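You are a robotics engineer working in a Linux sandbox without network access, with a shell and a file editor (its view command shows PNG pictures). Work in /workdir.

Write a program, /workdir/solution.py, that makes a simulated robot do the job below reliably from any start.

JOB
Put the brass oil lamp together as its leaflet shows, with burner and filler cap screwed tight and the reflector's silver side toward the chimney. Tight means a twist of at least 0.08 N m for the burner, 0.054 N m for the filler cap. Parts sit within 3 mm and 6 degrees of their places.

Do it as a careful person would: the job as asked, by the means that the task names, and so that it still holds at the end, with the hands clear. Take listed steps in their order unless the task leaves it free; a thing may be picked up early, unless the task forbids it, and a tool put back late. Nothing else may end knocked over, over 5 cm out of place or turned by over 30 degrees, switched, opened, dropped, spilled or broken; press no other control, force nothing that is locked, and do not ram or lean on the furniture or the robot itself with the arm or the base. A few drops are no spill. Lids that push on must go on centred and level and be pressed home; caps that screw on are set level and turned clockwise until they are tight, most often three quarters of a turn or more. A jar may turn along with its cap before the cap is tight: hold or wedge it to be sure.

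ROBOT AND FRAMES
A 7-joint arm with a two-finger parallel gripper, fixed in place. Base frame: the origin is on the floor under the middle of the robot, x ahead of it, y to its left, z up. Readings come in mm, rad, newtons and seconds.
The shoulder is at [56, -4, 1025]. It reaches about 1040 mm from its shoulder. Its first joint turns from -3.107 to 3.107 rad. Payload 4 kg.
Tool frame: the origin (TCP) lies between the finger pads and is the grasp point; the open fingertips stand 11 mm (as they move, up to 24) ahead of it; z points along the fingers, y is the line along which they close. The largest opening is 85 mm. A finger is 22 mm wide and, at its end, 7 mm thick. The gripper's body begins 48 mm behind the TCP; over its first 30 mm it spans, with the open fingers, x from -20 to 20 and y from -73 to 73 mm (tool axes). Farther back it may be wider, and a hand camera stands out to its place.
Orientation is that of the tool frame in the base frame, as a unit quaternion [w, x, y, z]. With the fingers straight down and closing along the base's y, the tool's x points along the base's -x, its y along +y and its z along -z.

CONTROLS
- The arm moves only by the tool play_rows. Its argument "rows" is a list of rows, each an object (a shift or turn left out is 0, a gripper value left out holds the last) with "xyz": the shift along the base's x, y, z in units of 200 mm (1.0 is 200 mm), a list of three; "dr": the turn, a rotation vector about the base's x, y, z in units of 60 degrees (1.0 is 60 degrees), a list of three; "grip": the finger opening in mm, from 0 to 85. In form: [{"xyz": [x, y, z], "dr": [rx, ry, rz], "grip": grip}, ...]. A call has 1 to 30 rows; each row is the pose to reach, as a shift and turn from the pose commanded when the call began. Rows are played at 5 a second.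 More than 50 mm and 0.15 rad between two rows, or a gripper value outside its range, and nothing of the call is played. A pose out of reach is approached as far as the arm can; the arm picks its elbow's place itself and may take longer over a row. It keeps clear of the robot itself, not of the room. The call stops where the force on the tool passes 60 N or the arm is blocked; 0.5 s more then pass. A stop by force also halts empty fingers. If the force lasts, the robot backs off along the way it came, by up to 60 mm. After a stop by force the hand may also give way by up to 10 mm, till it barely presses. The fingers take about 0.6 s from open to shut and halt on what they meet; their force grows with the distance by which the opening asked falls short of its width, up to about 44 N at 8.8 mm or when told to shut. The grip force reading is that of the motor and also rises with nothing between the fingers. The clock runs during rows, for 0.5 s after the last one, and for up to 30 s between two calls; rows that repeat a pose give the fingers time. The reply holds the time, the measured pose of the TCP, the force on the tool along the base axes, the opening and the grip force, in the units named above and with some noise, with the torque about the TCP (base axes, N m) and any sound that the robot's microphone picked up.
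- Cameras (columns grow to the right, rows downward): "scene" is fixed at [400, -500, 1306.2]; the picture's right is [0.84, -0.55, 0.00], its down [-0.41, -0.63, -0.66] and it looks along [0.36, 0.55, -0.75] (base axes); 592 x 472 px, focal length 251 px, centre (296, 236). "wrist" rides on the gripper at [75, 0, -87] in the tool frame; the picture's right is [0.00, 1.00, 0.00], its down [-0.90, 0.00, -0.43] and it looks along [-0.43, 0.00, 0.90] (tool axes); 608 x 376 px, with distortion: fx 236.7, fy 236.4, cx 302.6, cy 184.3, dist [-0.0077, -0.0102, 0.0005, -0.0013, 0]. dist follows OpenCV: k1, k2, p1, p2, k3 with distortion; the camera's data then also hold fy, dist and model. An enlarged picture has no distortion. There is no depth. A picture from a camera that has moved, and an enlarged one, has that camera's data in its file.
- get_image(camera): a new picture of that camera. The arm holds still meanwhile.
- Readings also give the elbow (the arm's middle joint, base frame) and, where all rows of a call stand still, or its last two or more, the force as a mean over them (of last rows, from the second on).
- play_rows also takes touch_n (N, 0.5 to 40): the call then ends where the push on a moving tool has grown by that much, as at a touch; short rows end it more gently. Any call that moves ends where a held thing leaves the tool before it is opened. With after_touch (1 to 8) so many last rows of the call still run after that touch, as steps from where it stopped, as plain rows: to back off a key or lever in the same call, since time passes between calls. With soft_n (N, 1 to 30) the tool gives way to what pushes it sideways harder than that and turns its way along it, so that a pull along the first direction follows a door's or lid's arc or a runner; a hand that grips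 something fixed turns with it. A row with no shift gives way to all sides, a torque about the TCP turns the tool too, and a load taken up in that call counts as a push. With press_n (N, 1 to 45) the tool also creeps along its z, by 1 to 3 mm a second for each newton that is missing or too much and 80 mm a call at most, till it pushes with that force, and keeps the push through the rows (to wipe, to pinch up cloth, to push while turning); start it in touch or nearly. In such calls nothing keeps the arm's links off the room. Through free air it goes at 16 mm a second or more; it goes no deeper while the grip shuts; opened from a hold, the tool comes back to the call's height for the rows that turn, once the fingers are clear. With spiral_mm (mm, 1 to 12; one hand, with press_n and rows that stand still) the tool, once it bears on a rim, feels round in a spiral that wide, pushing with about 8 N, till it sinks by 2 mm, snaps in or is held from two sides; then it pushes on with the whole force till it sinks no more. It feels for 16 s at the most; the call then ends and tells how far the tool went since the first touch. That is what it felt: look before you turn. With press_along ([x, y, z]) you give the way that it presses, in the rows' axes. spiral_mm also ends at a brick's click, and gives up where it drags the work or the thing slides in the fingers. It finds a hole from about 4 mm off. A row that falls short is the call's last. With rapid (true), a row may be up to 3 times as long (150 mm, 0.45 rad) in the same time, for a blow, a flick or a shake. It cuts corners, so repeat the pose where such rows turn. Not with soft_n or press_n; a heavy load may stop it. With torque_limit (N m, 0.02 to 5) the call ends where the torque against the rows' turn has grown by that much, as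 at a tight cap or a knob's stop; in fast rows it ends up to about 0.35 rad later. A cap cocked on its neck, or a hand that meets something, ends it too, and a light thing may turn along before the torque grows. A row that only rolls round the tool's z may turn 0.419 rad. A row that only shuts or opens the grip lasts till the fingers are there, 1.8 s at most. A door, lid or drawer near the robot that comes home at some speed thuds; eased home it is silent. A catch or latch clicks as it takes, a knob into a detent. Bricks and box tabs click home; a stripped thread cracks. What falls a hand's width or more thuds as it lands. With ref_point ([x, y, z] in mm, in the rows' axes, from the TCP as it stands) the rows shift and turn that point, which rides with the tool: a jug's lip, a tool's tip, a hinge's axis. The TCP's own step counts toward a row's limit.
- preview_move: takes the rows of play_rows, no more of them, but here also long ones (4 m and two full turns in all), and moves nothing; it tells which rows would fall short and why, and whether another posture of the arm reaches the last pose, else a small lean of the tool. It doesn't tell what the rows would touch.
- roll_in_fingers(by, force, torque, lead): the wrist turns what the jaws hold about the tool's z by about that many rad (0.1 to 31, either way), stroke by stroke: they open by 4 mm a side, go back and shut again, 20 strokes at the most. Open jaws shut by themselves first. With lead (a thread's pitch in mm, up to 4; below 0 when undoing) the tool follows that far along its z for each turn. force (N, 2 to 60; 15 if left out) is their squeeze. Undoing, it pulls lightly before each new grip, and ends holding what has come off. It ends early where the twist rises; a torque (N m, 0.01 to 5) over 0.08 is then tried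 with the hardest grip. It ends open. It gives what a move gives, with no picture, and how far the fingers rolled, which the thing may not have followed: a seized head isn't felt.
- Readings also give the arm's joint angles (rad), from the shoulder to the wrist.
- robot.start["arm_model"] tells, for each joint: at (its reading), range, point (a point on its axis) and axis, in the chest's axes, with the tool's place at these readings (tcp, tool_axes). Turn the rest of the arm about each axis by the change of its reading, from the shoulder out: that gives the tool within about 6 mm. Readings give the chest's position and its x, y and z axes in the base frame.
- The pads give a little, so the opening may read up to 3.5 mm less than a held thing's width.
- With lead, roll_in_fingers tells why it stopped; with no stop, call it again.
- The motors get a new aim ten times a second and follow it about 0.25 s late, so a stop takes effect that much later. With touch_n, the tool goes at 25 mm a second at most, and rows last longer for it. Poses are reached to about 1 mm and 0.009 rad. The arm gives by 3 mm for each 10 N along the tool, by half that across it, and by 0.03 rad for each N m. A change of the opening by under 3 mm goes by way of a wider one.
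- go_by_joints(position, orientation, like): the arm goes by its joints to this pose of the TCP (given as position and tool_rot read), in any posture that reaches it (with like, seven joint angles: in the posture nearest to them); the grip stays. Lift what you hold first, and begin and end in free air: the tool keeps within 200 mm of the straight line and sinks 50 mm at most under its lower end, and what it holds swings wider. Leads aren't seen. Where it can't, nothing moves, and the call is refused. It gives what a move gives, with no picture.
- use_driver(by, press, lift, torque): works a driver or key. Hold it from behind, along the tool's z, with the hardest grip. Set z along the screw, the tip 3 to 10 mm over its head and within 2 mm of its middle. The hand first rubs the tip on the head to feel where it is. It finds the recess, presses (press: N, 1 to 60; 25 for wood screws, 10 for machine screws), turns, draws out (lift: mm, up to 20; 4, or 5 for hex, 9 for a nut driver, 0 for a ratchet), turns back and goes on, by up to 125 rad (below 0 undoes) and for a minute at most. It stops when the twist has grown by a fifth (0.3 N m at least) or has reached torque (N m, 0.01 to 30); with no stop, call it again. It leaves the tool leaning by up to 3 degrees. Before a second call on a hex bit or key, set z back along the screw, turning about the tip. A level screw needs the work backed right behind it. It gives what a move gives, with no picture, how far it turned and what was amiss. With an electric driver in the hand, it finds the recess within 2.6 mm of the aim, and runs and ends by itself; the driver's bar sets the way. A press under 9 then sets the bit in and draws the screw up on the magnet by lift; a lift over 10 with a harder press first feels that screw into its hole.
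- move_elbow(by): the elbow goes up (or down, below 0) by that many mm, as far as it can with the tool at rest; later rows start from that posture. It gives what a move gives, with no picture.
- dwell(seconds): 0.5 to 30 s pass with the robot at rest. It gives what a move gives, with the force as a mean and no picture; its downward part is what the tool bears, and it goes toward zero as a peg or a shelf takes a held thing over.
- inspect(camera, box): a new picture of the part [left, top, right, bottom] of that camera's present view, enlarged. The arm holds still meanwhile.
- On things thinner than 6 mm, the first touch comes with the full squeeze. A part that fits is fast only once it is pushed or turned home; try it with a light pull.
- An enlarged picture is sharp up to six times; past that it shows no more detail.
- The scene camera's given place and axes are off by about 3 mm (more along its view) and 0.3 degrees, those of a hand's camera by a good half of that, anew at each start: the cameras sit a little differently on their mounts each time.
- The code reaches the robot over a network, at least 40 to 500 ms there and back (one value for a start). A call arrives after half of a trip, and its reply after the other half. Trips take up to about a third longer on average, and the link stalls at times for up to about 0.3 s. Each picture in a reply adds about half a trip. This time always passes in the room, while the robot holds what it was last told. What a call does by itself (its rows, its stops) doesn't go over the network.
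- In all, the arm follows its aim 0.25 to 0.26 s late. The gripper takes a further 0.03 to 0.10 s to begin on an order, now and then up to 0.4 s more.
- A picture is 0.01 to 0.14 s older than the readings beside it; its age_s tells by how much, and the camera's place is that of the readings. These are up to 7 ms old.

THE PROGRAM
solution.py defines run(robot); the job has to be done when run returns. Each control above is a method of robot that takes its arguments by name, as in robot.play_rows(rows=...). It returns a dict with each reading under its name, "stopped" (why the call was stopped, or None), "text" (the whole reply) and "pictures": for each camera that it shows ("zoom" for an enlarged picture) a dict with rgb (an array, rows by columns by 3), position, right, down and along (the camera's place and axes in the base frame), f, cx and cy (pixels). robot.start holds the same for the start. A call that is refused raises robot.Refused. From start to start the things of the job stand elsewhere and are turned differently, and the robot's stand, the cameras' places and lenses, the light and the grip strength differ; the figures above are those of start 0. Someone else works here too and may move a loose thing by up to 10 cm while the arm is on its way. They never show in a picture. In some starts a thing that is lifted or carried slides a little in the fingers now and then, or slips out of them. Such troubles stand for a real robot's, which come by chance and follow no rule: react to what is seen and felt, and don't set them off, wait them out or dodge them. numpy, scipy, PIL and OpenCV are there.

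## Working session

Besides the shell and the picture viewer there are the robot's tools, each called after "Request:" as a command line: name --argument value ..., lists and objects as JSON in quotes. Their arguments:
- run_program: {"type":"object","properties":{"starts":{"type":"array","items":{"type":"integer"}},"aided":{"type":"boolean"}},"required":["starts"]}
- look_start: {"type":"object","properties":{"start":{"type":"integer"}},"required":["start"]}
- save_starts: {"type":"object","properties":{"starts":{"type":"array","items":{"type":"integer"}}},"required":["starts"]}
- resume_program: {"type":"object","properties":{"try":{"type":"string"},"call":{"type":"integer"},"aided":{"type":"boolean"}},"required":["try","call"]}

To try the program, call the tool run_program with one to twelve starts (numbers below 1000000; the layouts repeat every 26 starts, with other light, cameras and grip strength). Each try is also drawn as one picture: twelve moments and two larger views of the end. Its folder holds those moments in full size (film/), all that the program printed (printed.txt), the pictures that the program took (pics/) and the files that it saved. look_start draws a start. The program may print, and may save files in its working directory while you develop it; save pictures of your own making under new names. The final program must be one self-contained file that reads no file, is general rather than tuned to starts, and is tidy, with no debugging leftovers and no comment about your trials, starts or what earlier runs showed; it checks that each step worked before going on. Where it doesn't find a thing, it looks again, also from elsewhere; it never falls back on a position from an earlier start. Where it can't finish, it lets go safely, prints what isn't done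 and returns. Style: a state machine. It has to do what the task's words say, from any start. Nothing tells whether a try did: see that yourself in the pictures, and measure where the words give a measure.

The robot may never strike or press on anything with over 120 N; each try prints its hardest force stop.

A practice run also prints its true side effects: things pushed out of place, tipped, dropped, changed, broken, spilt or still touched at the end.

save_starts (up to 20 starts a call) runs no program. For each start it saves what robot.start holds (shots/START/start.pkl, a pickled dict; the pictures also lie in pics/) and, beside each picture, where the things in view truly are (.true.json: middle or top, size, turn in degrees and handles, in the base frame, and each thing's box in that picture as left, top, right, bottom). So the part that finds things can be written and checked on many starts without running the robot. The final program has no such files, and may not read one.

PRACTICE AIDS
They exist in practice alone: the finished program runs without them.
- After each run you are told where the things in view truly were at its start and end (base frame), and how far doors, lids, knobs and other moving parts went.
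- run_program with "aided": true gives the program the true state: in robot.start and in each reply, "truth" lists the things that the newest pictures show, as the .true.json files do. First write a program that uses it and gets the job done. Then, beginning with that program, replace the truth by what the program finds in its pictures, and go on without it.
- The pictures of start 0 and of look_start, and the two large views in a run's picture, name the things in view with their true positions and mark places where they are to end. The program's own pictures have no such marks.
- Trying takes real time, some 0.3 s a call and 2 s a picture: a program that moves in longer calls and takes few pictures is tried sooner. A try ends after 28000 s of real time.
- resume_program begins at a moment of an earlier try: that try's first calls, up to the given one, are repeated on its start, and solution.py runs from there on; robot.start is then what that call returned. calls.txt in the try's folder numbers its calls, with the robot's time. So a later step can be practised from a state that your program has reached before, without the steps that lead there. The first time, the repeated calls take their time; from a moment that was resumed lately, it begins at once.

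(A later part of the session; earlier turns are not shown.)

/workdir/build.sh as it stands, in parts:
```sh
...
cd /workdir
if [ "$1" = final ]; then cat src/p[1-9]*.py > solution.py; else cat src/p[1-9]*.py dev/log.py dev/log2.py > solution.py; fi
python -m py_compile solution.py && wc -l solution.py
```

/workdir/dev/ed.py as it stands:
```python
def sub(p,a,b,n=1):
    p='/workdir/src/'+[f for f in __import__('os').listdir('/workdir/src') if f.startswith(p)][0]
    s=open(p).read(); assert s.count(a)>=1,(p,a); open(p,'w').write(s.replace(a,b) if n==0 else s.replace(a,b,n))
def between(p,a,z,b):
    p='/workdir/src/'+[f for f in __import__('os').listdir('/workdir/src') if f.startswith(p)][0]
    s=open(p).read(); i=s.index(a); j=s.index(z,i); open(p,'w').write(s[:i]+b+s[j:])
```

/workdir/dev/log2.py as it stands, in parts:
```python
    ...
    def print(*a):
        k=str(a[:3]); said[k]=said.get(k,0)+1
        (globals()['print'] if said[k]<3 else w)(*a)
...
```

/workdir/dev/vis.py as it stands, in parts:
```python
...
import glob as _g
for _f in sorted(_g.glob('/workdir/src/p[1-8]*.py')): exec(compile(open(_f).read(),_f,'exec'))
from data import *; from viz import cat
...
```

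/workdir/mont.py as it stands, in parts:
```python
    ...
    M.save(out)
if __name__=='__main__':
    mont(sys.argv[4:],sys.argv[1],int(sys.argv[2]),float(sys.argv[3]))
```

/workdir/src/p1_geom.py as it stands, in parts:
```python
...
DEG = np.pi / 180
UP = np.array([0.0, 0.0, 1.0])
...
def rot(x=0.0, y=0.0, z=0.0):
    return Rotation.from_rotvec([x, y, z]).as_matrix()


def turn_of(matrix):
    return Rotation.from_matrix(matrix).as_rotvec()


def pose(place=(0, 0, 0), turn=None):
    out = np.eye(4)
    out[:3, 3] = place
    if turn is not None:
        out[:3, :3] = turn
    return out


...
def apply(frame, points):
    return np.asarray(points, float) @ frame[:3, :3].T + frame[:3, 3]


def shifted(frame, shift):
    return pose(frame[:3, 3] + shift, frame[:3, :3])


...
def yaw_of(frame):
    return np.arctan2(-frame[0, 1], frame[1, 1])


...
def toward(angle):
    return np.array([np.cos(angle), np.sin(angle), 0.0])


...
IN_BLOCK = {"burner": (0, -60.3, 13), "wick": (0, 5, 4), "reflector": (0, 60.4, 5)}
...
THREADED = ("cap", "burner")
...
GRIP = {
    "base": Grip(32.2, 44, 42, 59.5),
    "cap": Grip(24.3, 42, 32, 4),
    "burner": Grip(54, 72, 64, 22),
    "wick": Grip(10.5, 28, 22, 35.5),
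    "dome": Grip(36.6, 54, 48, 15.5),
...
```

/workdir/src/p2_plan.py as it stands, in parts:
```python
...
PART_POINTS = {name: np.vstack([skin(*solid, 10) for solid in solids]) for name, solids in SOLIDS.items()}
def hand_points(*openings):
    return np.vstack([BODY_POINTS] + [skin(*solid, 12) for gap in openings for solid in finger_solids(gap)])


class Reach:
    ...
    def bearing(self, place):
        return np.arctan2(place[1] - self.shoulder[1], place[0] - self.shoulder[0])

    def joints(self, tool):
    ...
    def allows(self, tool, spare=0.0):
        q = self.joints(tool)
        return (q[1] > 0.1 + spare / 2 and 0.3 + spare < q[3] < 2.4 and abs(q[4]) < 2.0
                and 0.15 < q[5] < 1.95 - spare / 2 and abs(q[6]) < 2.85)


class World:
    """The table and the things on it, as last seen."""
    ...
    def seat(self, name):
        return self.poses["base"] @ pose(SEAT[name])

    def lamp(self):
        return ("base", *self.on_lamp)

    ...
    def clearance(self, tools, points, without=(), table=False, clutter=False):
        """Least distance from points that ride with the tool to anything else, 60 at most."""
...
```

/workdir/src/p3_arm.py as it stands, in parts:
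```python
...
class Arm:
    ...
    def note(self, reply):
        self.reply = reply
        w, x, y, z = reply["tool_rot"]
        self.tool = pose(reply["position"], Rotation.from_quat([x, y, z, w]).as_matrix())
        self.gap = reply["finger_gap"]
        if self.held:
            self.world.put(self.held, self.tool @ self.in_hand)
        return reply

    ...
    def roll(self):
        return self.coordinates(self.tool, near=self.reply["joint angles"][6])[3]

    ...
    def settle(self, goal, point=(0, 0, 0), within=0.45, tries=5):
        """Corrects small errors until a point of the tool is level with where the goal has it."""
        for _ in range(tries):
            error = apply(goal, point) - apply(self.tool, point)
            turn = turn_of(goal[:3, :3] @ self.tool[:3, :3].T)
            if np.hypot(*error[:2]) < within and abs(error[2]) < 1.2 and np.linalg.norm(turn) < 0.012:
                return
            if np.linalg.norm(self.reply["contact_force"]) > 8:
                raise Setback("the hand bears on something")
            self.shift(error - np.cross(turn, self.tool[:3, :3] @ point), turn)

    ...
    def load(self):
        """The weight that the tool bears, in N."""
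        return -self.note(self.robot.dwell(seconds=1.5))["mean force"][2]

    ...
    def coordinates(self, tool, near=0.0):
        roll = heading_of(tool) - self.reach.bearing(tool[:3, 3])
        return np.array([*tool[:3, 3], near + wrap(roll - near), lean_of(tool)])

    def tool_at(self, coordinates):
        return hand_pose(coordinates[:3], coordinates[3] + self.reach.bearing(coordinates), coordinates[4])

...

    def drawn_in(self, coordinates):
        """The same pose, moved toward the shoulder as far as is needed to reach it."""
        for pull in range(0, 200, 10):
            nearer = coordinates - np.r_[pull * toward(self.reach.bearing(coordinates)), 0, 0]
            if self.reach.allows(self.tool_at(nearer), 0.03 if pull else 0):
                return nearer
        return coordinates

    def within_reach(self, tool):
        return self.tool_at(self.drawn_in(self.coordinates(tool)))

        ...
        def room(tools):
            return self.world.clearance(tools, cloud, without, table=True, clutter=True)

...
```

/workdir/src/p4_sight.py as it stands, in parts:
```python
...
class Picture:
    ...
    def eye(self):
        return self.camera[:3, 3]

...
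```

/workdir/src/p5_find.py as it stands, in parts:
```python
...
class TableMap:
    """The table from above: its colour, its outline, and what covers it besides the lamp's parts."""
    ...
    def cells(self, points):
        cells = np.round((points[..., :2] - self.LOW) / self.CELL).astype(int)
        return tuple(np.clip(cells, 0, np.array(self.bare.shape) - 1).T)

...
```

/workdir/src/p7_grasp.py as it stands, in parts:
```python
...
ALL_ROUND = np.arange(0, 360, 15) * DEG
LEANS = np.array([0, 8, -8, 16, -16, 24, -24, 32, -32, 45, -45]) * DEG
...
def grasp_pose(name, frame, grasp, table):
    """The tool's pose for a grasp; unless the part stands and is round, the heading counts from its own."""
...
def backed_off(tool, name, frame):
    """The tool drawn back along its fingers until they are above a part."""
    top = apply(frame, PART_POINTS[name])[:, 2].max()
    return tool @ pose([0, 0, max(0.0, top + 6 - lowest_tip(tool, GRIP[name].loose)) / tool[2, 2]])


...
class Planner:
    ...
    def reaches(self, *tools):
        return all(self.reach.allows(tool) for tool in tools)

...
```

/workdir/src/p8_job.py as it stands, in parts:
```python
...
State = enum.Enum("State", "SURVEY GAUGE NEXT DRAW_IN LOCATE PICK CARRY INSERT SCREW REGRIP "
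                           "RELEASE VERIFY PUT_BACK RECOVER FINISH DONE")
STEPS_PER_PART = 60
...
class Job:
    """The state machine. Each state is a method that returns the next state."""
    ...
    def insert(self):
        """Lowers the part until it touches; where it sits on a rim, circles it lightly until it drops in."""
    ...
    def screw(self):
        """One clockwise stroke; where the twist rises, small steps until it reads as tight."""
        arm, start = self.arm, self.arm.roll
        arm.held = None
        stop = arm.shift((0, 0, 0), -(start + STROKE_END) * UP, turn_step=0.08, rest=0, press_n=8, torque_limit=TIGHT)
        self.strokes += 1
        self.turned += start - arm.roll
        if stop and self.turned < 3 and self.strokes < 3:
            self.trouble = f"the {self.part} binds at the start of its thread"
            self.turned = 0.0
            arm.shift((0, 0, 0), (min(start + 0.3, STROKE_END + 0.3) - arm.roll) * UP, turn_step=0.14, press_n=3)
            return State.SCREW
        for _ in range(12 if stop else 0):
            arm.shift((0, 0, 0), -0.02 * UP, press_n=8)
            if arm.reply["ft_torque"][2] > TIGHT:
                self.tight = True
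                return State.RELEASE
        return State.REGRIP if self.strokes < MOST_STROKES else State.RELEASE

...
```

```bash
cd /workdir && ls dev shots; for r in runs/*; do n=$(ls $r/snap*.bin 2>/dev/null | wc -l); p=$(ls $r/pics 2>/dev/null | wc -l); [ $n -gt 0 ] && echo -n "$(basename $r):$n/$p "; done; echo; cat > /tmp/a2.py <<'E'
import pickle,json,glob,numpy as np
for s in range(60):
    try: st=pickle.load(open(f'/workdir/shots/{s}/start.pkl','rb'))
    except: continue
    T=json.load(open(glob.glob(f'/workdir/shots/{s}/**/*scene.true.json',recursive=True)[0]))
    T=T if isinstance(T,list) else T.get('things',T)
    d={t['name'].split()[-1]:(np.round(t['centre'][:2]).astype(int).tolist(),t.get('yaw')) for t in T if 'centre' in t}
    print(s,st['chest position'],np.round(np.array(st['arm_model']['point'][0])),d.get('base'),d.get('block'),d.get('chimney'))
E
python /tmp/a2.py; cat dev/data.py
```

```text
dev:
berr.py
bundle.py
c1.py
c10.py
c11.py
c2.py
c3.py
c4.py
c5.py
c6.py
c7.py
c8.py
c9.py
d1.py
d10.py
d11.py
d12.py
d13.py
d14.py
d15.py
d16.py
d17.py
d2.py
d3.py
d4.py
d5.py
d6.py
d7.py
d8.py
d9.py
data.py
drop.py
e1.py
e10.py
e2.py
e3.py
e4.py
e5.py
e6.py
e7.py
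e8.py
e9.py
ed.py
j1.py
kin.py
kin0.py
lg.sh
lib0.py
lib1.py
log.py
log2.py
mounts.pkl
off.py
ortho.py
res.sh
slides.py
t1.py
vis.py
viz.py

shots:
0
1
10
11
12
13
14
15
16
17
18
19
2
20
21
22
23
24
25
3
4
5
6
7
8
9
026_start0:56/0 026_start1:50/0 026_start10:56/0 026_start11:76/0 026_start12:56/0 026_start13:56/0 026_start14:52/0 026_start15:54/0 026_start3:52/0 026_start4:57/0 026_start6:53/0 026_start8:50/0 027_start16:56/0 027_start17:52/0 027_start18:50/0 027_start19:51/0 027_start2:51/0 027_start20:53/0 027_start21:56/0 027_start22:54/0 027_start23:52/0 027_start24:52/0 027_start25:51/0 027_start7:56/0 028_start20:1/0 029_start20:6/0 030_start20:2/28 031_start20:9/46 033_start0:41/126 033_start1:46/160 033_start12:48/174 033_start15:29/160 033_start18:36/182 033_start19:45/130 033_start23:38/184 033_start4:38/184 033_start5:32/232 033_start8:43/132 
0 [-0.1, 0.0, 1024.7] [  60.    0. -128.] ([659, -172], -73.0) ([625, 27], -94.0) ([641, -304], -102.0)
1 [0.0, 0.1, 1024.8] [  60.    0. -128.] ([636, -9], -87.0) None ([692, -127], -95.0)
2 [0.0, 0.0, 1024.8] [  60.    0. -128.] ([674, -223], -130.0) ([647, 57], -93.0) ([524, -257], 111.0)
3 [-0.0, -0.0, 1024.9] [  60.    0. -128.] ([708, -51], -89.0) None ([666, -221], -124.0)
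4 [0.2, -0.1, 1024.8] [  60.    0. -128.] ([678, -66], 12.0) ([605, 116], -68.0) ([593, -203], -132.0)
5 [0.0, -0.1, 1024.9] [  60.    0. -128.] ([535, 57], 126.0) ([516, 210], -83.0) ([648, -125], 131.0)
6 [-0.2, 0.1, 1024.9] [  60.    0. -128.] ([619, -30], -167.0) ([619, 119], -102.0) ([754, -170], 61.0)
7 [-0.1, 0.1, 1024.6] [  60.    0. -128.] ([643, -183], -149.0) ([613, 107], -106.0) ([447, -66], 82.0)
8 [-0.0, -0.1, 1024.7] [  60.    0. -128.] ([683, -118], -121.0) None ([746, -338], -147.0)
9 [0.0, 0.0, 1024.8] [  60.    0. -128.] ([745, -89], -112.0) None ([572, -108], -2.0)
10 [-0.1, -0.0, 1024.9] [  60.    0. -128.] ([734, 0], -84.0) ([655, 125], -88.0) ([627, -136], 161.0)
11 [-0.1, -0.1, 1024.7] [  60.    0. -128.] ([712, -86], -148.0) ([606, 114], -93.0) ([575, -404], -91.0)
12 [0.1, 0.1, 1024.7] [  60.    0. -128.] ([690, -125], -177.0) ([548, 18], -101.0) ([593, -403], -137.0)
13 [0.0, -0.1, 1024.8] [  60.    0. -128.] ([582, -42], -12.0) ([650, 106], -76.0) ([735, -157], 128.0)
14 [-0.0, 0.1, 1024.7] [  60.    0. -128.] ([718, 12], -152.0) None ([560, -59], -162.0)
15 [0.1, -0.1, 1024.7] [  60.    0. -128.] ([544, -12], -83.0) None ([622, -253], 127.0)
16 [0.1, 0.1, 1024.9] [  60.    0. -128.] ([683, 105], -175.0) ([506, 179], -87.0) ([447, -196], 115.0)
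17 [-0.1, -0.0, 1024.9] [  60.    0. -128.] ([695, -83], 180.0) ([624, 81], -94.0) ([672, -258], 9.0)
18 [-0.1, 0.0, 1024.7] [  60.    0. -128.] ([674, -108], 49.0) ([618, 79], -85.0) ([501, -439], 150.0)
19 [0.1, -0.2, 1024.7] [  60.    0. -128.] ([517, -134], 178.0) ([533, 72], -97.0) ([647, -201], -68.0)
20 [-0.2, -0.1, 1024.9] [  60.    0. -128.] ([658, -99], -130.0) ([587, 83], -68.0) ([507, -280], -179.0)
21 [-0.0, 0.0, 1024.9] [  60.    0. -128.] ([640, -193], -4.0) ([580, -42], -104.0) ([517, -282], -54.0)
22 [0.1, 0.1, 1024.9] [  60.    0. -128.] ([616, -192], 157.0) ([626, 22], -59.0) ([565, -394], -55.0)
23 [-0.0, 0.1, 1024.6] [  60.    0. -128.] ([588, -58], 10.0) ([610, 102], -67.0) ([445, -27], -61.0)
24 [0.0, 0.1, 1024.7] [  60.    0. -128.] ([642, -140], 99.0) ([566, 101], -88.0) ([502, -368], 150.0)
25 [-0.0, 0.1, 1024.8] [  60.    0. -128.] ([563, -122], -25.0) ([599, 51], -80.0) ([614, -393], 43.0)
import json,glob,os,numpy as np
from PIL import Image
def frames(run):
    vs=sorted(glob.glob(f'{run}/v*.json')); ps=[p for p in sorted(glob.glob(f'{run}/pics/*.png')) if not os.path.basename(p).startswith('000_')]
    assert len(vs)==len(ps),(run,len(vs),len(ps))
    out=[]
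    for v,p in zip(vs,ps):
        d=json.load(open(v)); d['file']=p; out.append(d)
    return out
def pic(d):
    d={k:(np.array(v) if isinstance(v,list) else v) for k,v in d.items()}
    d['rgb']=np.array(Image.open(d['file']).convert('RGB')); return d
```

```bash
cd /workdir && df -h /workdir /tmp | cat; du -sh runs; free -m; head -30 runs/032_start31/calls.txt; ls runs/032_start31
```

```text
Filesystem      Size  Used Avail Use% Mounted on
/dev/vda        252G  2.2G   79G   3% /
/dev/vda        252G  2.2G   79G   3% /
730M	runs
               total        used        free      shared  buff/cache   available
Mem:            3984         341        3510          13         364        3643
Swap:              0           0           0
1 1.1 s play_rows
2 10.5 s go_by_joints
3 10.7 s inspect
4 13.3 s play_rows
5 13.6 s inspect
6 16.2 s play_rows
7 16.4 s inspect
8 19.1 s play_rows
9 19.2 s inspect
10 20.5 s play_rows
11 23.0 s play_rows
12 23.2 s inspect
13 26.0 s play_rows
14 26.2 s inspect
15 29.1 s play_rows
16 29.3 s inspect
17 31.9 s play_rows
18 32.1 s inspect
19 64.8 s play_rows
20 69.5 s play_rows
21 71.4 s play_rows
22 71.6 s inspect
23 76.7 s play_rows
24 78.7 s play_rows
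25 78.9 s inspect
26 83.4 s play_rows
27 85.3 s play_rows
28 85.5 s inspect
29 87.8 s play_rows
30 91.9 s play_rows
calls.txt
film
film.png
pics
printed.txt
solution.py
```

```bash
cd /workdir && cat > dev/fuzz.py <<'E'
"""Kinematic fuzz of the planner: real state machine, perfect eyes, ideal arm.  fuzz.py first last [mode]"""
import sys,os,glob,pickle,zlib,types,time,builtins
os.environ['OMP_NUM_THREADS']=os.environ['OPENBLAS_NUM_THREADS']='1'
SRC=os.environ.get('SRC','/workdir/src')
for _f in sorted(glob.glob(SRC+'/p[1-9]*.py')): exec(compile(open(_f).read(),_f,'exec'))
np.set_printoptions(precision=2,suppress=True,linewidth=200)
def layouts():
    try: return pickle.load(open('/workdir/dev/layouts.pkl','rb'))
    except OSError: pass
    out={}
    for r in sorted(glob.glob('/workdir/runs/0[23]*_start*')):
        s=int(r.split('start')[1])%26; sn=sorted(glob.glob(r+'/snap*.bin'))
        if s in out or not sn: continue
        d=pickle.loads(zlib.decompress(open(sn[0],'rb').read()))
        if len(d['world']['poses'])==8 and not d['world']['on_lamp']: out[s]=(d['world']['poses'],d['map'])
    pickle.dump(out,open('/workdir/dev/layouts.pkl','wb')); return out
L=layouts()
class Refused(Exception): pass
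class Fake:
    Refused=Refused
    def __init__(s,start,rng):
        s.start=start; w,x,y,z=start['tool_rot']; s.tool=pose(start['position'],Rotation.from_quat([x,y,z,w]).as_matrix()); s.gap=85.; s.rng=rng
        s.left={n:rng.uniform(4.5,9) for n in THREADED}; s.tz=0; s.calls=0; s.worst=(60,''); s.bad=[]
    def reply(s,stop=None):
        x,y,z,w=Rotation.from_matrix(s.tool[:3,:3]).as_quat(); s.calls+=1
        return {'position':s.tool[:3,3].tolist(),'tool_rot':[w,x,y,z],'finger_gap':s.gap,'joint angles':list(s.job.arm.reach.joints(s.tool)),'stopped':stop,'text':'','contact_force':[0,0,0],'ft_torque':[0,0,s.tz],'mean force':[0,0,0]}
    def dwell(s,seconds): return s.reply()
    def go_by_joints(s,position,orientation,like):
        w,x,y,z=orientation; s.tool=pose(position,Rotation.from_quat([x,y,z,w]).as_matrix()); return s.reply()
    def play_rows(s,rows,**o):
        j=s.job; a=j.arm; t0=s.tool.copy(); stop=None; prev=(np.zeros(3),np.zeros(3))
        for r in rows:
            d,t=np.array(r['xyz'])*200,np.array(r['dr'])*60*DEG
            if np.linalg.norm(d-prev[0])>50 or np.linalg.norm(turn_of(rot(*t)@rot(*prev[1]).T))>0.15: raise Refused('row too long')
            prev=d,t
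        for k,r in enumerate(rows):
            d,t=np.array(r['xyz'])*200,np.array(r['dr'])*60*DEG
            T=pose(t0[:3,3]+d,rot(*t)@t0[:3,:3])
            if 'torque_limit' in o:
                s.left[j.part]-=np.linalg.norm(turn_of(T[:3,:3]@s.tool[:3,:3].T))
                if s.left[j.part]<0: s.tz=.3; stop='torque'; s.tool=T; break
            if a.held and 'touch_n' in o and d[2]<0:
                F=T@a.in_hand; low=apply(F,PART_POINTS[a.held])[:,2].min(); seat=j.world.seat(a.held)
                floor=seat[2,3]+(4 if a.held in THREADED else 0) if np.hypot(*(F-seat)[:2,3])<8 else j.world.table
                if low<floor: s.tool=shifted(T,(floor-low)*UP); stop='touch'; break
            s.tool=T
            q=a.reach.joints(T)
            if s.calls>3 and (q[3]<0.12 or q[5]>2.05 or q[1]<-.0 or q[3]>2.5 or abs(q[6])>3.05): s.bad.append((s.state,j.part,q.round(2).tolist()))
        g=rows[-1]['grip']
        if g==0 and s.gap>0 and not getattr(s,'shut',0):
            name=j.part if s.state!='DRAW_IN' else 'burner' if 'burner' in j.world.on_lamp else 'base'; s.gap=GRIP[name].width; s.shut=1
        elif g: s.gap=g; s.shut=0; s.tz=0
        return s.reply(stop)
class Oracle:
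    def __init__(s,job,poses,m): s.job,s.world,s.first,s.m=job,job.world,poses,m
    def snap(s,*a,**k): return None
    snap_at=snap_held=snap_around=snap
    def check(s,*a,**k): return True
    find=check
    def rate(s,*a): return 1.
    def calibrate(s,p): return s.world.poses['base']
    def sight_held(s,p,t): return 1.
    def off_seat(s,name,p): return np.eye(4) if s.job.arm.robot.fitted.get(name) else None
    def take_stock(s,*a,**k):
        if not s.world.poses: s.world.poses=dict(s.first)
        s.world.map=s.m
def table_map(d):
    m=TableMap.__new__(TableMap); vars(m).update(d); m.room=m.room.astype(float)
    m.points=np.stack(np.meshgrid(*[np.arange(a,b,m.CELL) for a,b in zip(m.LOW,m.HIGH)],[740.],indexing='ij'),-1)[:,:,0]; return m
def riders(w,name):
    if name=='base': return list(w.lamp())
    if name=='block': return ['block']+[n for n in IN_BLOCK if n in w.poses and n not in w.on_lamp and np.linalg.norm(w.poses[n][:2,3]-w.poses['block'][:2,3])<70 and w.poses[n][2,3]>w.table+2]
    return [name]
def shove(w,rng,held=None):
    for _ in range(200):
        name=rng.choice(['base','base','base','block','cap','burner','dome','chimney'])
        if name in w.on_lamp or name==held or (name=='burner' and w.poses[name][2,3]>w.table+2): continue
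        d=rng.uniform(40,100)*toward(rng.uniform(0,7)); F=shifted(w.poses[name],d); group=riders(w,name)
        if w.map.top[w.map.cells(apply(F,PART_POINTS[name]))].mean()==1 and all(w.clearance([shifted(w.poses[n],d)],PART_POINTS[n],group,clutter=True)>8 for n in group):
            for n in group: w.poses[n]=shifted(w.poses[n],d)
            return f'{name}->{np.round(F[:2,3])}'
def make(seed,mode):
    rng=np.random.default_rng(seed); s=sorted(L)[seed%len(L)]
    st=pickle.load(open(f'/workdir/shots/{s}/start.pkl','rb')); rb=Fake(st,rng); job=rb.job=Job(rb); rb.fitted={}
    w=World(); w.poses=dict(L[s][0]); w.map=table_map(L[s][1]); note=''
    if mode=='shove': note=shove(w,rng)
    job.eyes=Oracle(job,w.poses,w.map); return s,rb,job,note
def one(seed,mode,verbose=False):
    s,rb,job,note=make(seed,mode); log=[]; said=[]; globals()['print']=said.append; t=time.time(); rng=rb.rng
    when=rng.integers(1,6) if mode=='late' else -1; notes=[note]; base0=job.eyes.first['base'][:2,3].copy(); drawn=0
    state=State.SURVEY
    while state is not State.DONE:
        job.steps+=1
        if job.steps>STEPS_PER_PART or len(log)>6: state=State.FINISH
        rb.state=state.name
        if state is State.NEXT and len(job.world.on_lamp)==when: notes.append(shove(job.world,rng)); when=-1
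        if state is State.INSERT: rb.fitted[job.part]=True
        b=job.world.poses.get('base')
        try: new=getattr(job,state.name.lower())()
        except (Setback,Refused) as e:
            job.trouble=str(e); log.append(f'{state.name} {job.part}: {e}'); new=State.RECOVER
            if verbose: import traceback; traceback.print_exc()
        if state is State.DRAW_IN: drawn+=np.linalg.norm((job.world.poses['base']-b)[:3,3])
        if new is State.PUT_BACK: log.append(f'PUT_BACK {job.part}: {job.trouble}')
        if verbose: builtins.print(state.name,job.part,job.arm.coordinates(job.arm.tool))
        state=new
    ok=len(job.world.on_lamp)==6
    builtins.print('OK  ' if ok and not log and len(said)==1 else 'WARN' if ok else 'FAIL',seed,'L%d'%s,notes,'base',np.round(base0),'drawn %.0f'%drawn,'calls',rb.calls,'%.0fs'%(time.time()-t),sorted(set(log)),said[:-1],rb.bad[:1],flush=True)
    return job
if __name__=='__main__':
    a,b=int(sys.argv[1]),int(sys.argv[2]); mode=sys.argv[3] if len(sys.argv)>3 else 'plain'
    for seed in range(a,b): one(seed,mode,b-a==1)
E
(timeout 560 python dev/fuzz.py 0 13 > /tmp/f1.txt 2>&1 &) ; sleep 3; timeout 550 python dev/fuzz.py 13 25 > /tmp/f2.txt 2>&1; sleep 15; cat /tmp/f1.txt /tmp/f2.txt | cut -c1-250
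```

```text
OK   0 L0 [''] base [ 659. -173.] drawn 0 calls 170 9s [] [] []
OK   1 L1 [''] base [636.  -7.] drawn 0 calls 169 3s [] [] []
OK   2 L2 [''] base [ 675. -223.] drawn 18 calls 177 4s [] [] []
OK   3 L3 [''] base [706. -49.] drawn 14 calls 180 6s [] [] []
OK   4 L4 [''] base [677. -66.] drawn 0 calls 174 3s [] [] []
FAIL 5 L5 [''] base [535.  58.] drawn 0 calls 96 21s ['GAUGE cap: there is no clear way'] [] []
OK   6 L6 [''] base [620. -30.] drawn 0 calls 174 3s [] [] []
OK   7 L7 [''] base [ 643. -183.] drawn 0 calls 175 5s [] [] []
OK   13 L14 [''] base [717.  13.] drawn 0 calls 172 3s [] [] []
OK   14 L15 [''] base [544.  -9.] drawn 0 calls 168 4s [] [] []
OK   15 L16 [''] base [684. 107.] drawn 0 calls 171 2s [] [] []
OK   16 L17 [''] base [694. -83.] drawn 0 calls 168 2s [] [] []
OK   17 L18 [''] base [ 673. -109.] drawn 0 calls 166 3s [] [] []
OK   18 L19 [''] base [ 519. -132.] drawn 0 calls 168 3s [] [] []
OK   19 L20 [''] base [ 656. -101.] drawn 0 calls 167 3s [] [] []
OK   20 L21 [''] base [ 640. -194.] drawn 0 calls 170 3s [] [] []
OK   21 L22 [''] base [ 616. -194.] drawn 0 calls 170 3s [] [] []
OK   22 L23 [''] base [586. -58.] drawn 0 calls 165 4s [] [] []
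OK   23 L24 [''] base [ 642. -140.] drawn 0 calls 169 4s [] [] []
OK   24 L25 [''] base [ 560. -121.] drawn 0 calls 170 2s [] [] []
```

```bash
cd /workdir && cat /tmp/f1.txt | tail -5 | cut -c1-200; (timeout 540 python dev/fuzz.py 100 300 shove > /tmp/f1.txt 2>&1 &) ; timeout 540 python dev/fuzz.py 300 500 late > /tmp/f2.txt 2>&1; sleep 3; wc -l /tmp/f1.txt /tmp/f2.txt; cat /tmp/f1.txt /tmp/f2.txt | grep -v "^OK.*\[\] \[\] \[\]$" | cut -c1-250
```

```text
FAIL 5 L5 [''] base [535.  58.] drawn 0 calls 96 21s ['GAUGE cap: there is no clear way'] [] []
OK   6 L6 [''] base [620. -30.] drawn 0 calls 174 3s [] [] []
OK   7 L7 [''] base [ 643. -183.] drawn 0 calls 175 5s [] [] []
OK   8 L8 [''] base [ 684. -122.] drawn 0 calls 167 3s [] [] []
OK   9 L10 [''] base [732.  -5.] drawn 38 calls 192 6s [] [] []
  163 /tmp/f1.txt
  180 /tmp/f2.txt
  343 total
FAIL 114 L15 ['base->[508. -83.]'] base [508. -83.] drawn 0 calls 96 22s ['GAUGE cap: there is no clear way'] [] []
FAIL 130 L5 ['dome->[ 568. -243.]'] base [535.  58.] drawn 0 calls 96 18s ['GAUGE cap: there is no clear way'] [] []
FAIL 132 L7 ['base->[ 728. -222.]'] base [ 728. -222.] drawn 0 calls 106 7s ['DRAW_IN cap: there is no way to grasp the base'] [] []
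FAIL 136 L12 ['base->[ 746. -149.]'] base [ 746. -149.] drawn 0 calls 106 8s ['DRAW_IN cap: there is no way to grasp the base'] [] []
FAIL 155 L5 ['chimney->[608. -77.]'] base [535.  58.] drawn 0 calls 96 10s ['GAUGE cap: there is no clear way'] [] []
FAIL 159 L10 ['chimney->[ 663. -115.]'] base [732.  -5.] drawn 0 calls 209 5s ['LOCATE dome: there is no way to grasp the dome'] [] []
FAIL 161 L12 ['base->[ 727. -157.]'] base [ 727. -157.] drawn 0 calls 106 5s ['DRAW_IN cap: there is no way to grasp the base'] [] []
FAIL 163 L14 ['base->[787.   8.]'] base [787.   8.] drawn 0 calls 105 5s ['DRAW_IN cap: there is no way to grasp the base'] [] []
FAIL 177 L2 ['base->[ 737. -260.]'] base [ 737. -260.] drawn 0 calls 105 4s ['DRAW_IN cap: there is no way to grasp the base'] [] []
FAIL 178 L3 ['base->[766. -96.]'] base [766. -96.] drawn 0 calls 139 6s ['DRAW_IN burner: there is no way to grasp the base'] [] []
FAIL 180 L5 ['dome->[548. -98.]'] base [535.  58.] drawn 0 calls 96 10s ['GAUGE cap: there is no clear way'] [] []
FAIL 184 L10 ['base->[797. -56.]'] base [797. -56.] drawn 0 calls 105 4s ['DRAW_IN cap: there is no way to grasp the base'] [] []
FAIL 205 L5 ['dome->[ 486. -193.]'] base [535.  58.] drawn 0 calls 96 10s ['GAUGE cap: there is no clear way'] [] []
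FAIL 214 L15 ['base->[451. -22.]'] base [451. -22.] drawn 0 calls 96 16s ['GAUGE cap: there is no clear way'] [] []
FAIL 230 L5 ['base->[441.  90.]'] base [441.  90.] drawn 0 calls 96 11s ['GAUGE cap: there is no clear way'] [] []
FAIL 235 L11 ['base->[756. -87.]'] base [756. -87.] drawn 0 calls 105 8s ['DRAW_IN cap: there is no way to grasp the base'] [] []
FAIL 238 L14 ['base->[788. -14.]'] base [788. -14.] drawn 0 calls 105 6s ['DRAW_IN cap: there is no way to grasp the base'] [] []
FAIL 255 L5 ['dome->[ 580. -123.]'] base [535.  58.] drawn 0 calls 96 17s ['GAUGE cap: there is no clear way'] [] []
FAIL 262 L13 ['block->[739.  94.]'] base [583. -42.] drawn 0 calls 218 2s ['LOCATE reflector: there is no way to grasp the reflector'] [] []
FAIL 305 L5 [''] base [535.  58.] drawn 0 calls 96 20s ['GAUGE cap: there is no clear way'] [] []
FAIL 311 L12 ['', 'base->[773. -69.]'] base [ 689. -123.] drawn 0 calls 130 8s ['DRAW_IN burner: there is no way to grasp the base'] [] []
FAIL 330 L5 [''] base [535.  58.] drawn 0 calls 96 20s ['GAUGE cap: there is no clear way'] [] []
FAIL 355 L5 [''] base [535.  58.] drawn 0 calls 96 10s ['GAUGE cap: there is no clear way'] [] []
FAIL 380 L5 [''] base [535.  58.] drawn 0 calls 96 9s ['GAUGE cap: there is no clear way'] [] []
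FAIL 405 L5 [''] base [535.  58.] drawn 0 calls 96 9s ['GAUGE cap: there is no clear way'] [] []
FAIL 430 L5 [''] base [535.  58.] drawn 0 calls 96 15s ['GAUGE cap: there is no clear way'] [] []
FAIL 455 L5 [''] base [535.  58.] drawn 0 calls 96 16s ['GAUGE cap: there is no clear way'] [] []
FAIL 462 L13 ['', 'block->[732.  84.]'] base [583. -42.] drawn 0 calls 224 2s ['LOCATE reflector: there is no way to grasp the reflector'] [] []
```

```bash
cd /workdir && ls runs | sed 's/_.*//' | uniq -c | tr '\n' ' '; echo; grep -h -c . runs/02[4-7]*/printed.txt | wc -l; grep "not where\|SEARCHED\|moved as" runs/0{1,2,3}*/printed.txt | cut -c1-170 | head -50
```

```text
      1 003       1 004       1 005       1 006       1 007       1 008       1 009       1 010       1 011       1 012       1 013       1 014       1 015       1 016      12 017       2 018       4 019       1 020       6 021       1 022       1 023       1 024       1 025      12 026      12 027       1 028       1 029       1 030       1 031      12 032      10 033 
26
runs/018_start9/printed.txt:TROUBLE PICK the wick moved as the hand came down -> LOCATE
runs/018_start9/printed.txt:TROUBLE PICK the wick moved as the hand came down -> LOCATE
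runs/018_start9/printed.txt:TROUBLE PICK the wick moved as the hand came down -> LOCATE
runs/018_start9/printed.txt:TROUBLE PICK the wick moved as the hand came down -> LOCATE
runs/018_start9/printed.txt:TROUBLE PICK the wick moved as the hand came down -> LOCATE
runs/018_start9/printed.txt:TROUBLE PICK the wick moved as the hand came down -> LOCATE
runs/018_start9/printed.txt:TROUBLE PICK the wick moved as the hand came down -> LOCATE
runs/018_start9/printed.txt:TROUBLE PICK the wick moved as the hand came down -> LOCATE
runs/018_start9/printed.txt:TROUBLE PICK the wick moved as the hand came down -> LOCATE
runs/018_start9/printed.txt:TROUBLE PICK the wick moved as the hand came down -> LOCATE
runs/018_start9/printed.txt:TROUBLE PICK the wick moved as the hand came down -> LOCATE
runs/018_start9/printed.txt:TROUBLE PICK the wick moved as the hand came down -> LOCATE
runs/018_start9/printed.txt:TROUBLE PICK the wick moved as the hand came down -> LOCATE
runs/018_start9/printed.txt:TROUBLE PICK the wick moved as the hand came down -> LOCATE
runs/018_start9/printed.txt:TROUBLE PICK the wick moved as the hand came down -> LOCATE
runs/018_start9/printed.txt:TROUBLE PICK the wick moved as the hand came down -> LOCATE
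runs/018_start9/printed.txt:TROUBLE PICK the wick moved as the hand came down -> LOCATE
runs/018_start9/printed.txt:TROUBLE PICK the wick moved as the hand came down -> LOCATE
runs/018_start9/printed.txt:TROUBLE PICK the wick moved as the hand came down -> LOCATE
runs/018_start9/printed.txt:TROUBLE PICK the wick moved as the hand came down -> LOCATE
runs/018_start9/printed.txt:TROUBLE PICK the wick moved as the hand came down -> LOCATE
runs/018_start9/printed.txt:TROUBLE PICK the wick moved as the hand came down -> LOCATE
runs/018_start9/printed.txt:TROUBLE PICK the wick moved as the hand came down -> LOCATE
runs/018_start9/printed.txt:TROUBLE PICK the wick moved as the hand came down -> LOCATE
runs/018_start9/printed.txt:TROUBLE PICK the wick moved as the hand came down -> LOCATE
runs/018_start9/printed.txt:TROUBLE PICK the wick moved as the hand came down -> LOCATE
runs/018_start9/printed.txt:TROUBLE PICK the wick moved as the hand came down -> LOCATE
runs/018_start9/printed.txt:TROUBLE PICK the wick moved as the hand came down -> LOCATE
runs/018_start9/printed.txt:TROUBLE PICK the wick moved as the hand came down -> LOCATE
runs/018_start9/printed.txt:Not done: wick, dome, reflector, chimney (the wick moved as the hand came down).
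runs/021_start13/printed.txt:SEARCHED burner False [ 871. -132.  740.] [ 871. -132.  740.]
runs/021_start13/printed.txt:TROUBLE LOCATE the burner is not where it was -> SURVEY
runs/021_start9/printed.txt:TROUBLE PICK the dome moved as the hand came down -> LOCATE
runs/021_start9/printed.txt:SEARCHED dome True [700.  62. 741.] [663.  89. 759.]
runs/026_start0/printed.txt:TROUBLE PICK the cap moved as the hand came down -> LOCATE
runs/026_start0/printed.txt:TROUBLE LOCATE the cap is not where it was -> SURVEY
runs/026_start0/printed.txt:TROUBLE PICK the burner moved as the hand came down -> LOCATE
runs/026_start0/printed.txt:TROUBLE PICK the burner moved as the hand came down -> LOCATE
runs/026_start13/printed.txt:TROUBLE LOCATE the cap is not where it was -> SURVEY
runs/026_start15/printed.txt:TROUBLE PICK the cap moved as the hand came down -> LOCATE
runs/026_start15/printed.txt:TROUBLE LOCATE the cap is not where it was -> SURVEY
runs/026_start4/printed.txt:TROUBLE LOCATE the cap is not where it was -> SURVEY
runs/027_start16/printed.txt:TROUBLE PICK the cap moved as the hand came down -> LOCATE
runs/027_start16/printed.txt:TROUBLE LOCATE the cap is not where it was -> SURVEY
runs/027_start24/printed.txt:TROUBLE LOCATE the burner is not where it was -> SURVEY
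```

```bash
cd /workdir && cat > /tmp/a3.py <<'E'
import glob,json,numpy as np
for r in sorted(glob.glob('/workdir/runs/0[123]*_start*')):
    vs=sorted(glob.glob(r+'/v*.json'))
    if len(vs)<20 or r.split('/')[-1].startswith('033'): continue
    last={}; out=[]
    for v in vs:
        d=json.load(open(v)); tag=d.get('tag','')
        for k,t in (d.get('truth') or {}).items():
            if k in last:
                m=np.subtract(t['centre'],last[k]['centre'])
                if np.hypot(*m[:2])>15 and abs(m[2])<1.6 and t['centre'][2]<830 and 'DRAW' not in tag and not tag.startswith(('CARRY '+k,'VERIFY '+k,'REGRIP '+k)):
                    out.append(f"{k} {np.round(last[k]['centre'][:2])}->{np.round(t['centre'][:2])} dy{t['yaw']-last[k]['yaw']:.0f} @{d['call']} {tag}")
            last[k]=t
    if out: print(r.split('/')[-1],out)
print(len([r for r in glob.glob('/workdir/runs/0[123]*_start*') if len(glob.glob(r+'/v*.json'))>=20]))
E
python /tmp/a3.py | cut -c1-330
```

```text
017_start11 ['burner [501. -28.]->[479. -93.] dy3 @41 grip cap', 'cap [738. -53.]->[725. -41.] dy10 @100 down burner']
017_start8 ['cap [686. -80.]->[708. -88.] dy-18 @132 after burner']
021_start9 ['dome [700.  62.]->[644.  92.] dy-7 @210 PICK dome']
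026_start0 ['cap [ 661. -370.]->[ 592. -345.] dy1 @44 PICK cap']
026_start13 ['cap [ 568. -162.]->[ 538. -120.] dy6 @37 LOCATE cap']
026_start15 ['cap [ 598. -144.]->[ 540. -166.] dy-5 @41 PICK cap']
027_start16 ['cap [ 521. -359.]->[ 569. -340.] dy16 @40 PICK cap']
027_start21 ['burner [ 484. -153.]->[ 492. -205.] dy0 @123 SURVEY burner']
027_start24 ['burner [ 482. -228.]->[ 544. -282.] dy3 @94 LOCATE burner']
60
```

```bash
cd /workdir && cat > /tmp/e1.py <<'E'
import sys; sys.path.insert(0,'dev')
from ed import *
between('p3','    def drawn_in(self','    def within_reach','''    def reachable(self, coordinates):
        """The same pose, moved toward or away from the shoulder as far as is needed to reach it."""
        for pull in sorted(range(-190, 200, 10), key=abs):
            other = coordinates - np.r_[pull * toward(self.reach.bearing(coordinates)), 0, 0]
            if self.reach.allows(self.tool_at(other), 0.03 if pull else 0):
                return other
        return coordinates

''')
sub('p3','self.drawn_in(','self.reachable(',0)
E
python /tmp/e1.py && python - <<'E'
s=open('/workdir/dev/fuzz.py').read()
s=s.replace("def shove(w,rng,held=None):","def shove(w,rng,held=None,only=None):")
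s=s.replace("name=rng.choice(['base','base','base','block','cap','burner','dome','chimney'])","name=only or rng.choice(['base','base','base','block','cap','burner','dome','chimney'])")
s=s.replace("        if state is State.INSERT:","        if state is State.LOCATE and mode=='target' and job.part not in shoved: shoved.add(job.part); notes.append(shove(job.world,rng,only=job.part) if job.part not in('wick','reflector') else '')\n        if state is State.INSERT:")
s=s.replace("drawn=0\n","drawn=0; shoved=set()\n")
s=s.replace("if mode=='shove': note=shove(w,rng)","if mode in('shove','base'): note=shove(w,rng,only='base' if mode=='base' else None)")
open('/workdir/dev/fuzz.py','w').write(s)
E
for s in 5 ; do python dev/fuzz.py 5 7; done; python dev/fuzz.py 214 215 shove | tail -1;  python dev/fuzz.py 230 231 shove | tail -1
cat > /tmp/a4.py <<'E'
import sys; sys.path.insert(0,'dev')
from fuzz import *
for seed in (132,136,163,178,235):
    s,rb,job,note=make(seed,'shove'); job.eyes.take_stock(); w=job.world; pl=job.plan; F=w.poses['base']; name='base'
    print(seed,note,yaw_of(F)/DEG); cloud=hand_points(44,32.2); res=[]
    for g in itertools.starmap(Grasp,itertools.product(ALL_ROUND,LEANS)):
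        t=grasp_pose(name,F,g,740); ab=backed_off(t,name,F)
        if pl.reaches(t,ab,shifted(t,28*UP)): res.append((round(w.clearance([t],cloud),1),round(g.heading/DEG),round(g.lean/DEG)))
    print(sorted(res)[::-1][:8],len(res))
E
python /tmp/a4.py
```

```text
OK   5 L5 [''] base [535.  58.] drawn 0 calls 168 2s [] [] []
OK   6 L6 [''] base [620. -30.] drawn 0 calls 174 3s [] [] []
OK   214 L15 ['base->[451. -22.]'] base [451. -22.] drawn 0 calls 168 2s [] [] []
OK   230 L5 ['base->[441.  90.]'] base [441.  90.] drawn 0 calls 160 2s [] [] []
132 base->[ 728. -222.] -148.6430543344307
[(np.float64(1.1), 345, 16), (np.float64(1.1), 330, 16), (np.float64(1.1), 315, 16), (np.float64(1.1), 300, 16), (np.float64(1.1), 285, 16), (np.float64(1.1), 270, 16), (np.float64(1.1), 255, 16), (np.float64(1.1), 255, -16)] 136
136 base->[ 746. -149.] -176.68603793688843
[(np.float64(1.1), 345, 16), (np.float64(1.1), 330, 16), (np.float64(1.1), 315, 16), (np.float64(1.1), 300, 16), (np.float64(1.1), 285, 16), (np.float64(1.1), 270, 16), (np.float64(1.1), 255, 16), (np.float64(1.1), 255, -16)] 137
163 base->[787.   8.] -151.69517416854427
[(np.float64(1.1), 345, 16), (np.float64(1.1), 330, 16), (np.float64(1.1), 315, 16), (np.float64(1.1), 300, 16), (np.float64(1.1), 285, 16), (np.float64(1.1), 255, -16), (np.float64(1.1), 240, -16), (np.float64(1.1), 225, -16)] 97
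178 base->[766. -96.] -90.33213206444059
[(np.float64(1.1), 345, 16), (np.float64(1.1), 330, 16), (np.float64(1.1), 315, 16), (np.float64(1.1), 300, 16), (np.float64(1.1), 285, 16), (np.float64(1.1), 270, 16), (np.float64(1.1), 255, -16), (np.float64(1.1), 240, -16)] 132
235 base->[756. -87.] -147.6819729620984
[(np.float64(1.1), 345, 16), (np.float64(1.1), 330, 16), (np.float64(1.1), 315, 16), (np.float64(1.1), 300, 16), (np.float64(1.1), 285, 16), (np.float64(1.1), 270, 16), (np.float64(1.1), 255, -16), (np.float64(1.1), 240, -16)] 136
```

```bash
cd /workdir && for s in 0 1 4 8 12 15 18 19 23; do echo "== $s"; cat runs/033_start$s/printed.txt | cut -c1-200; tail -2 runs/033_start$s/log.txt | cut -c1-160; tail -1 runs/033_start$s/calls.txt; done
```

```text
== 0
DROP cap from [ 664. -363.  915.] now ([665.0, -364.0, 747.0], 0)
RECOVER cap the cap slipped out of the fingers
DROP burner from [566.  29. 878.] now ([564.0, 31.0, 775.0], 0)
RECOVER burner the burner slipped out of the fingers
DROP wick from [ 622. -144.  938.] now ([495.0, -92.0, 746.0], 90)
RECOVER wick the wick slipped out of the fingers
RECOVER wick there is no way to grasp the wick
## RECOVER wick there is no way to grasp the wick
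## STATE RECOVER wick @321
== 1
DROP cap from [ 596. -227.  855.] now ([594.0, -226.0, 747.0], 0)
RECOVER cap the cap slipped out of the fingers
DROP burner from [485. -17. 845.] now ([495.0, 20.0, 761.0], 60)
RECOVER burner the burner slipped out of the fingers
DROP wick from [625.  84. 938.] now ([653.0, 71.0, 746.0], 90)
RECOVER wick the wick slipped out of the fingers
RECOVER wick there is no way to grasp the wick
RECOVER wick there is no way to grasp the wick
## STATE NEXT wick @350
## STATE LOCATE wick @350
== 4
DROP cap from [ 480. -344.  910.] now ([479.0, -343.0, 747.0], 0)
RECOVER cap the cap slipped out of the fingers
DROP burner from [551. -88. 885.] now ([572.0, -75.0, 761.0], 60)
RECOVER burner the burner slipped out of the fingers
RECOVER burner there is no way to grasp the burner
RECOVER burner there is no way to grasp the burner
Not done: burner, wick, dome, reflector, chimney (there is no way to grasp the burner).
real 8425 s, cpu 1944 calls 329
## Not done: burner, wick, dome, reflector, chimney (there is no way to grasp the burner).
## real 8425 s, cpu 1944 calls 329
329 837.6 s play_rows
== 8
DROP cap from [541. -42. 869.] now ([541.0, -43.0, 747.0], 0)
RECOVER cap the cap slipped out of the fingers
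TROUBLE VERIFY the cap can't be seen on the lamp -> SURVEY
DROP burner from [ 586. -171.  902.] now ([566.0, -162.0, 761.0], 60)
RECOVER burner the burner slipped out of the fingers
DROP wick from [635. -30. 939.] now ([648.0, -38.0, 746.0], 90)
RECOVER wick the wick slipped out of the fingers
RECOVER wick there is no way to grasp the wick
## RECOVER wick there is no way to grasp the wick
## STATE RECOVER wick @313
== 12
DROP cap from [ 679. -180.  874.] now ([666.0, -196.0, 747.0], 180)
RECOVER cap the cap slipped out of the fingers
TROUBLE VERIFY the cap can't be seen on the lamp -> SURVEY
RECOVER cap there is no way to grasp the cap
RECOVER cap there is no way to grasp the cap
RECOVER cap there is no clear way
RECOVER cap there is no clear way
RECOVER cap the way was not free (out of reach)
RECOVER cap the cap did not go in
RECOVER cap the cap did not go in
GAVE UP cap the cap did not go in
DROP burner from [703. -27. 900.] now ([676.0, 43.0, 761.0], 60)
RECOVER burner the burner slipped out of the fingers
## STATE NEXT burner @346
## STATE LOCATE burner @346
== 15
DROP cap from [548.   9. 869.] now ([561.0, 52.0, 752.0], 152)
RECOVER cap the cap slipped out of the fingers
TROUBLE VERIFY the cap can't be seen on the lamp -> SURVEY
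RECOVER cap there is no way to grasp the cap
RECOVER cap there is no way to grasp the cap
TROUBLE CARRY the seat of the cap can't be reached -> PUT_BACK
RECOVER cap the cap slipped out of the fingers
TROUBLE CARRY the seat of the cap can't be reached -> PUT_BACK
GAVE UP cap the seat of the cap can't be reached
DROP burner from [655. 152. 828.] now ([664.0, 123.0, 761.0], 60)
RECOVER burner the burner slipped out of the fingers
## STATE NEXT burner @288
## STATE LOCATE burner @288
== 18
DROP cap from [ 592. -314.  855.] now ([591.0, -313.0, 747.0], 0)
RECOVER cap the cap slipped out of the fingers
DROP burner from [744.  59. 813.] now ([743.0, 37.0, 771.0], 6)
RECOVER burner the burner slipped out of the fingers
RECOVER burner there is no way to grasp the burner
RECOVER burner there is no way to grasp the burner
Not done: burner, wick, dome, reflector, chimney (there is no way to grasp the burner).
real 8657 s, cpu 1958 calls 328
## Not done: burner, wick, dome, reflector, chimney (there is no way to grasp the burner).
## real 8657 s, cpu 1958 calls 328
328 816.8 s play_rows
== 19
DROP cap from [ 505. -350.  884.] now ([504.0, -350.0, 747.0], 0)
RECOVER cap the cap slipped out of the fingers
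DROP burner from [641. -97. 918.] now ([641.0, -97.0, 762.0], 0)
RECOVER burner the burner slipped out of the fingers
DROP wick from [525.  20. 937.] now ([511.0, -6.0, 746.0], 90)
RECOVER wick the wick slipped out of the fingers
RECOVER wick there is no way to grasp the wick
## RECOVER wick there is no way to grasp the wick
## STATE RECOVER wick @328
== 23
DROP cap from [ 688. -164.  811.] now ([687.0, -164.0, 747.0], 0)
RECOVER cap the cap slipped out of the fingers
DROP burner from [ 469. -144.  879.] now ([498.0, -48.0, 762.0], 180)
RECOVER burner the burner slipped out of the fingers
RECOVER burner there is no way to grasp the burner
RECOVER burner there is no way to grasp the burner
Not done: burner, wick, dome, reflector, chimney (there is no way to grasp the burner).
real 8710 s, cpu 1935 calls 331
## Not done: burner, wick, dome, reflector, chimney (there is no way to grasp the burner).
## real 8710 s, cpu 1935 calls 331
331 925.1 s play_rowstail: cannot open 'runs/033_start0/calls.txt' for reading: No such file or directory
tail: cannot open 'runs/033_start1/calls.txt' for reading: No such file or directory
tail: cannot open 'runs/033_start8/calls.txt' for reading: No such file or directory
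tail: cannot open 'runs/033_start12/calls.txt' for reading: No such file or directory
tail: cannot open 'runs/033_start15/calls.txt' for reading: No such file or directory
tail: cannot open 'runs/033_start19/calls.txt' for reading: No such file or directory
```

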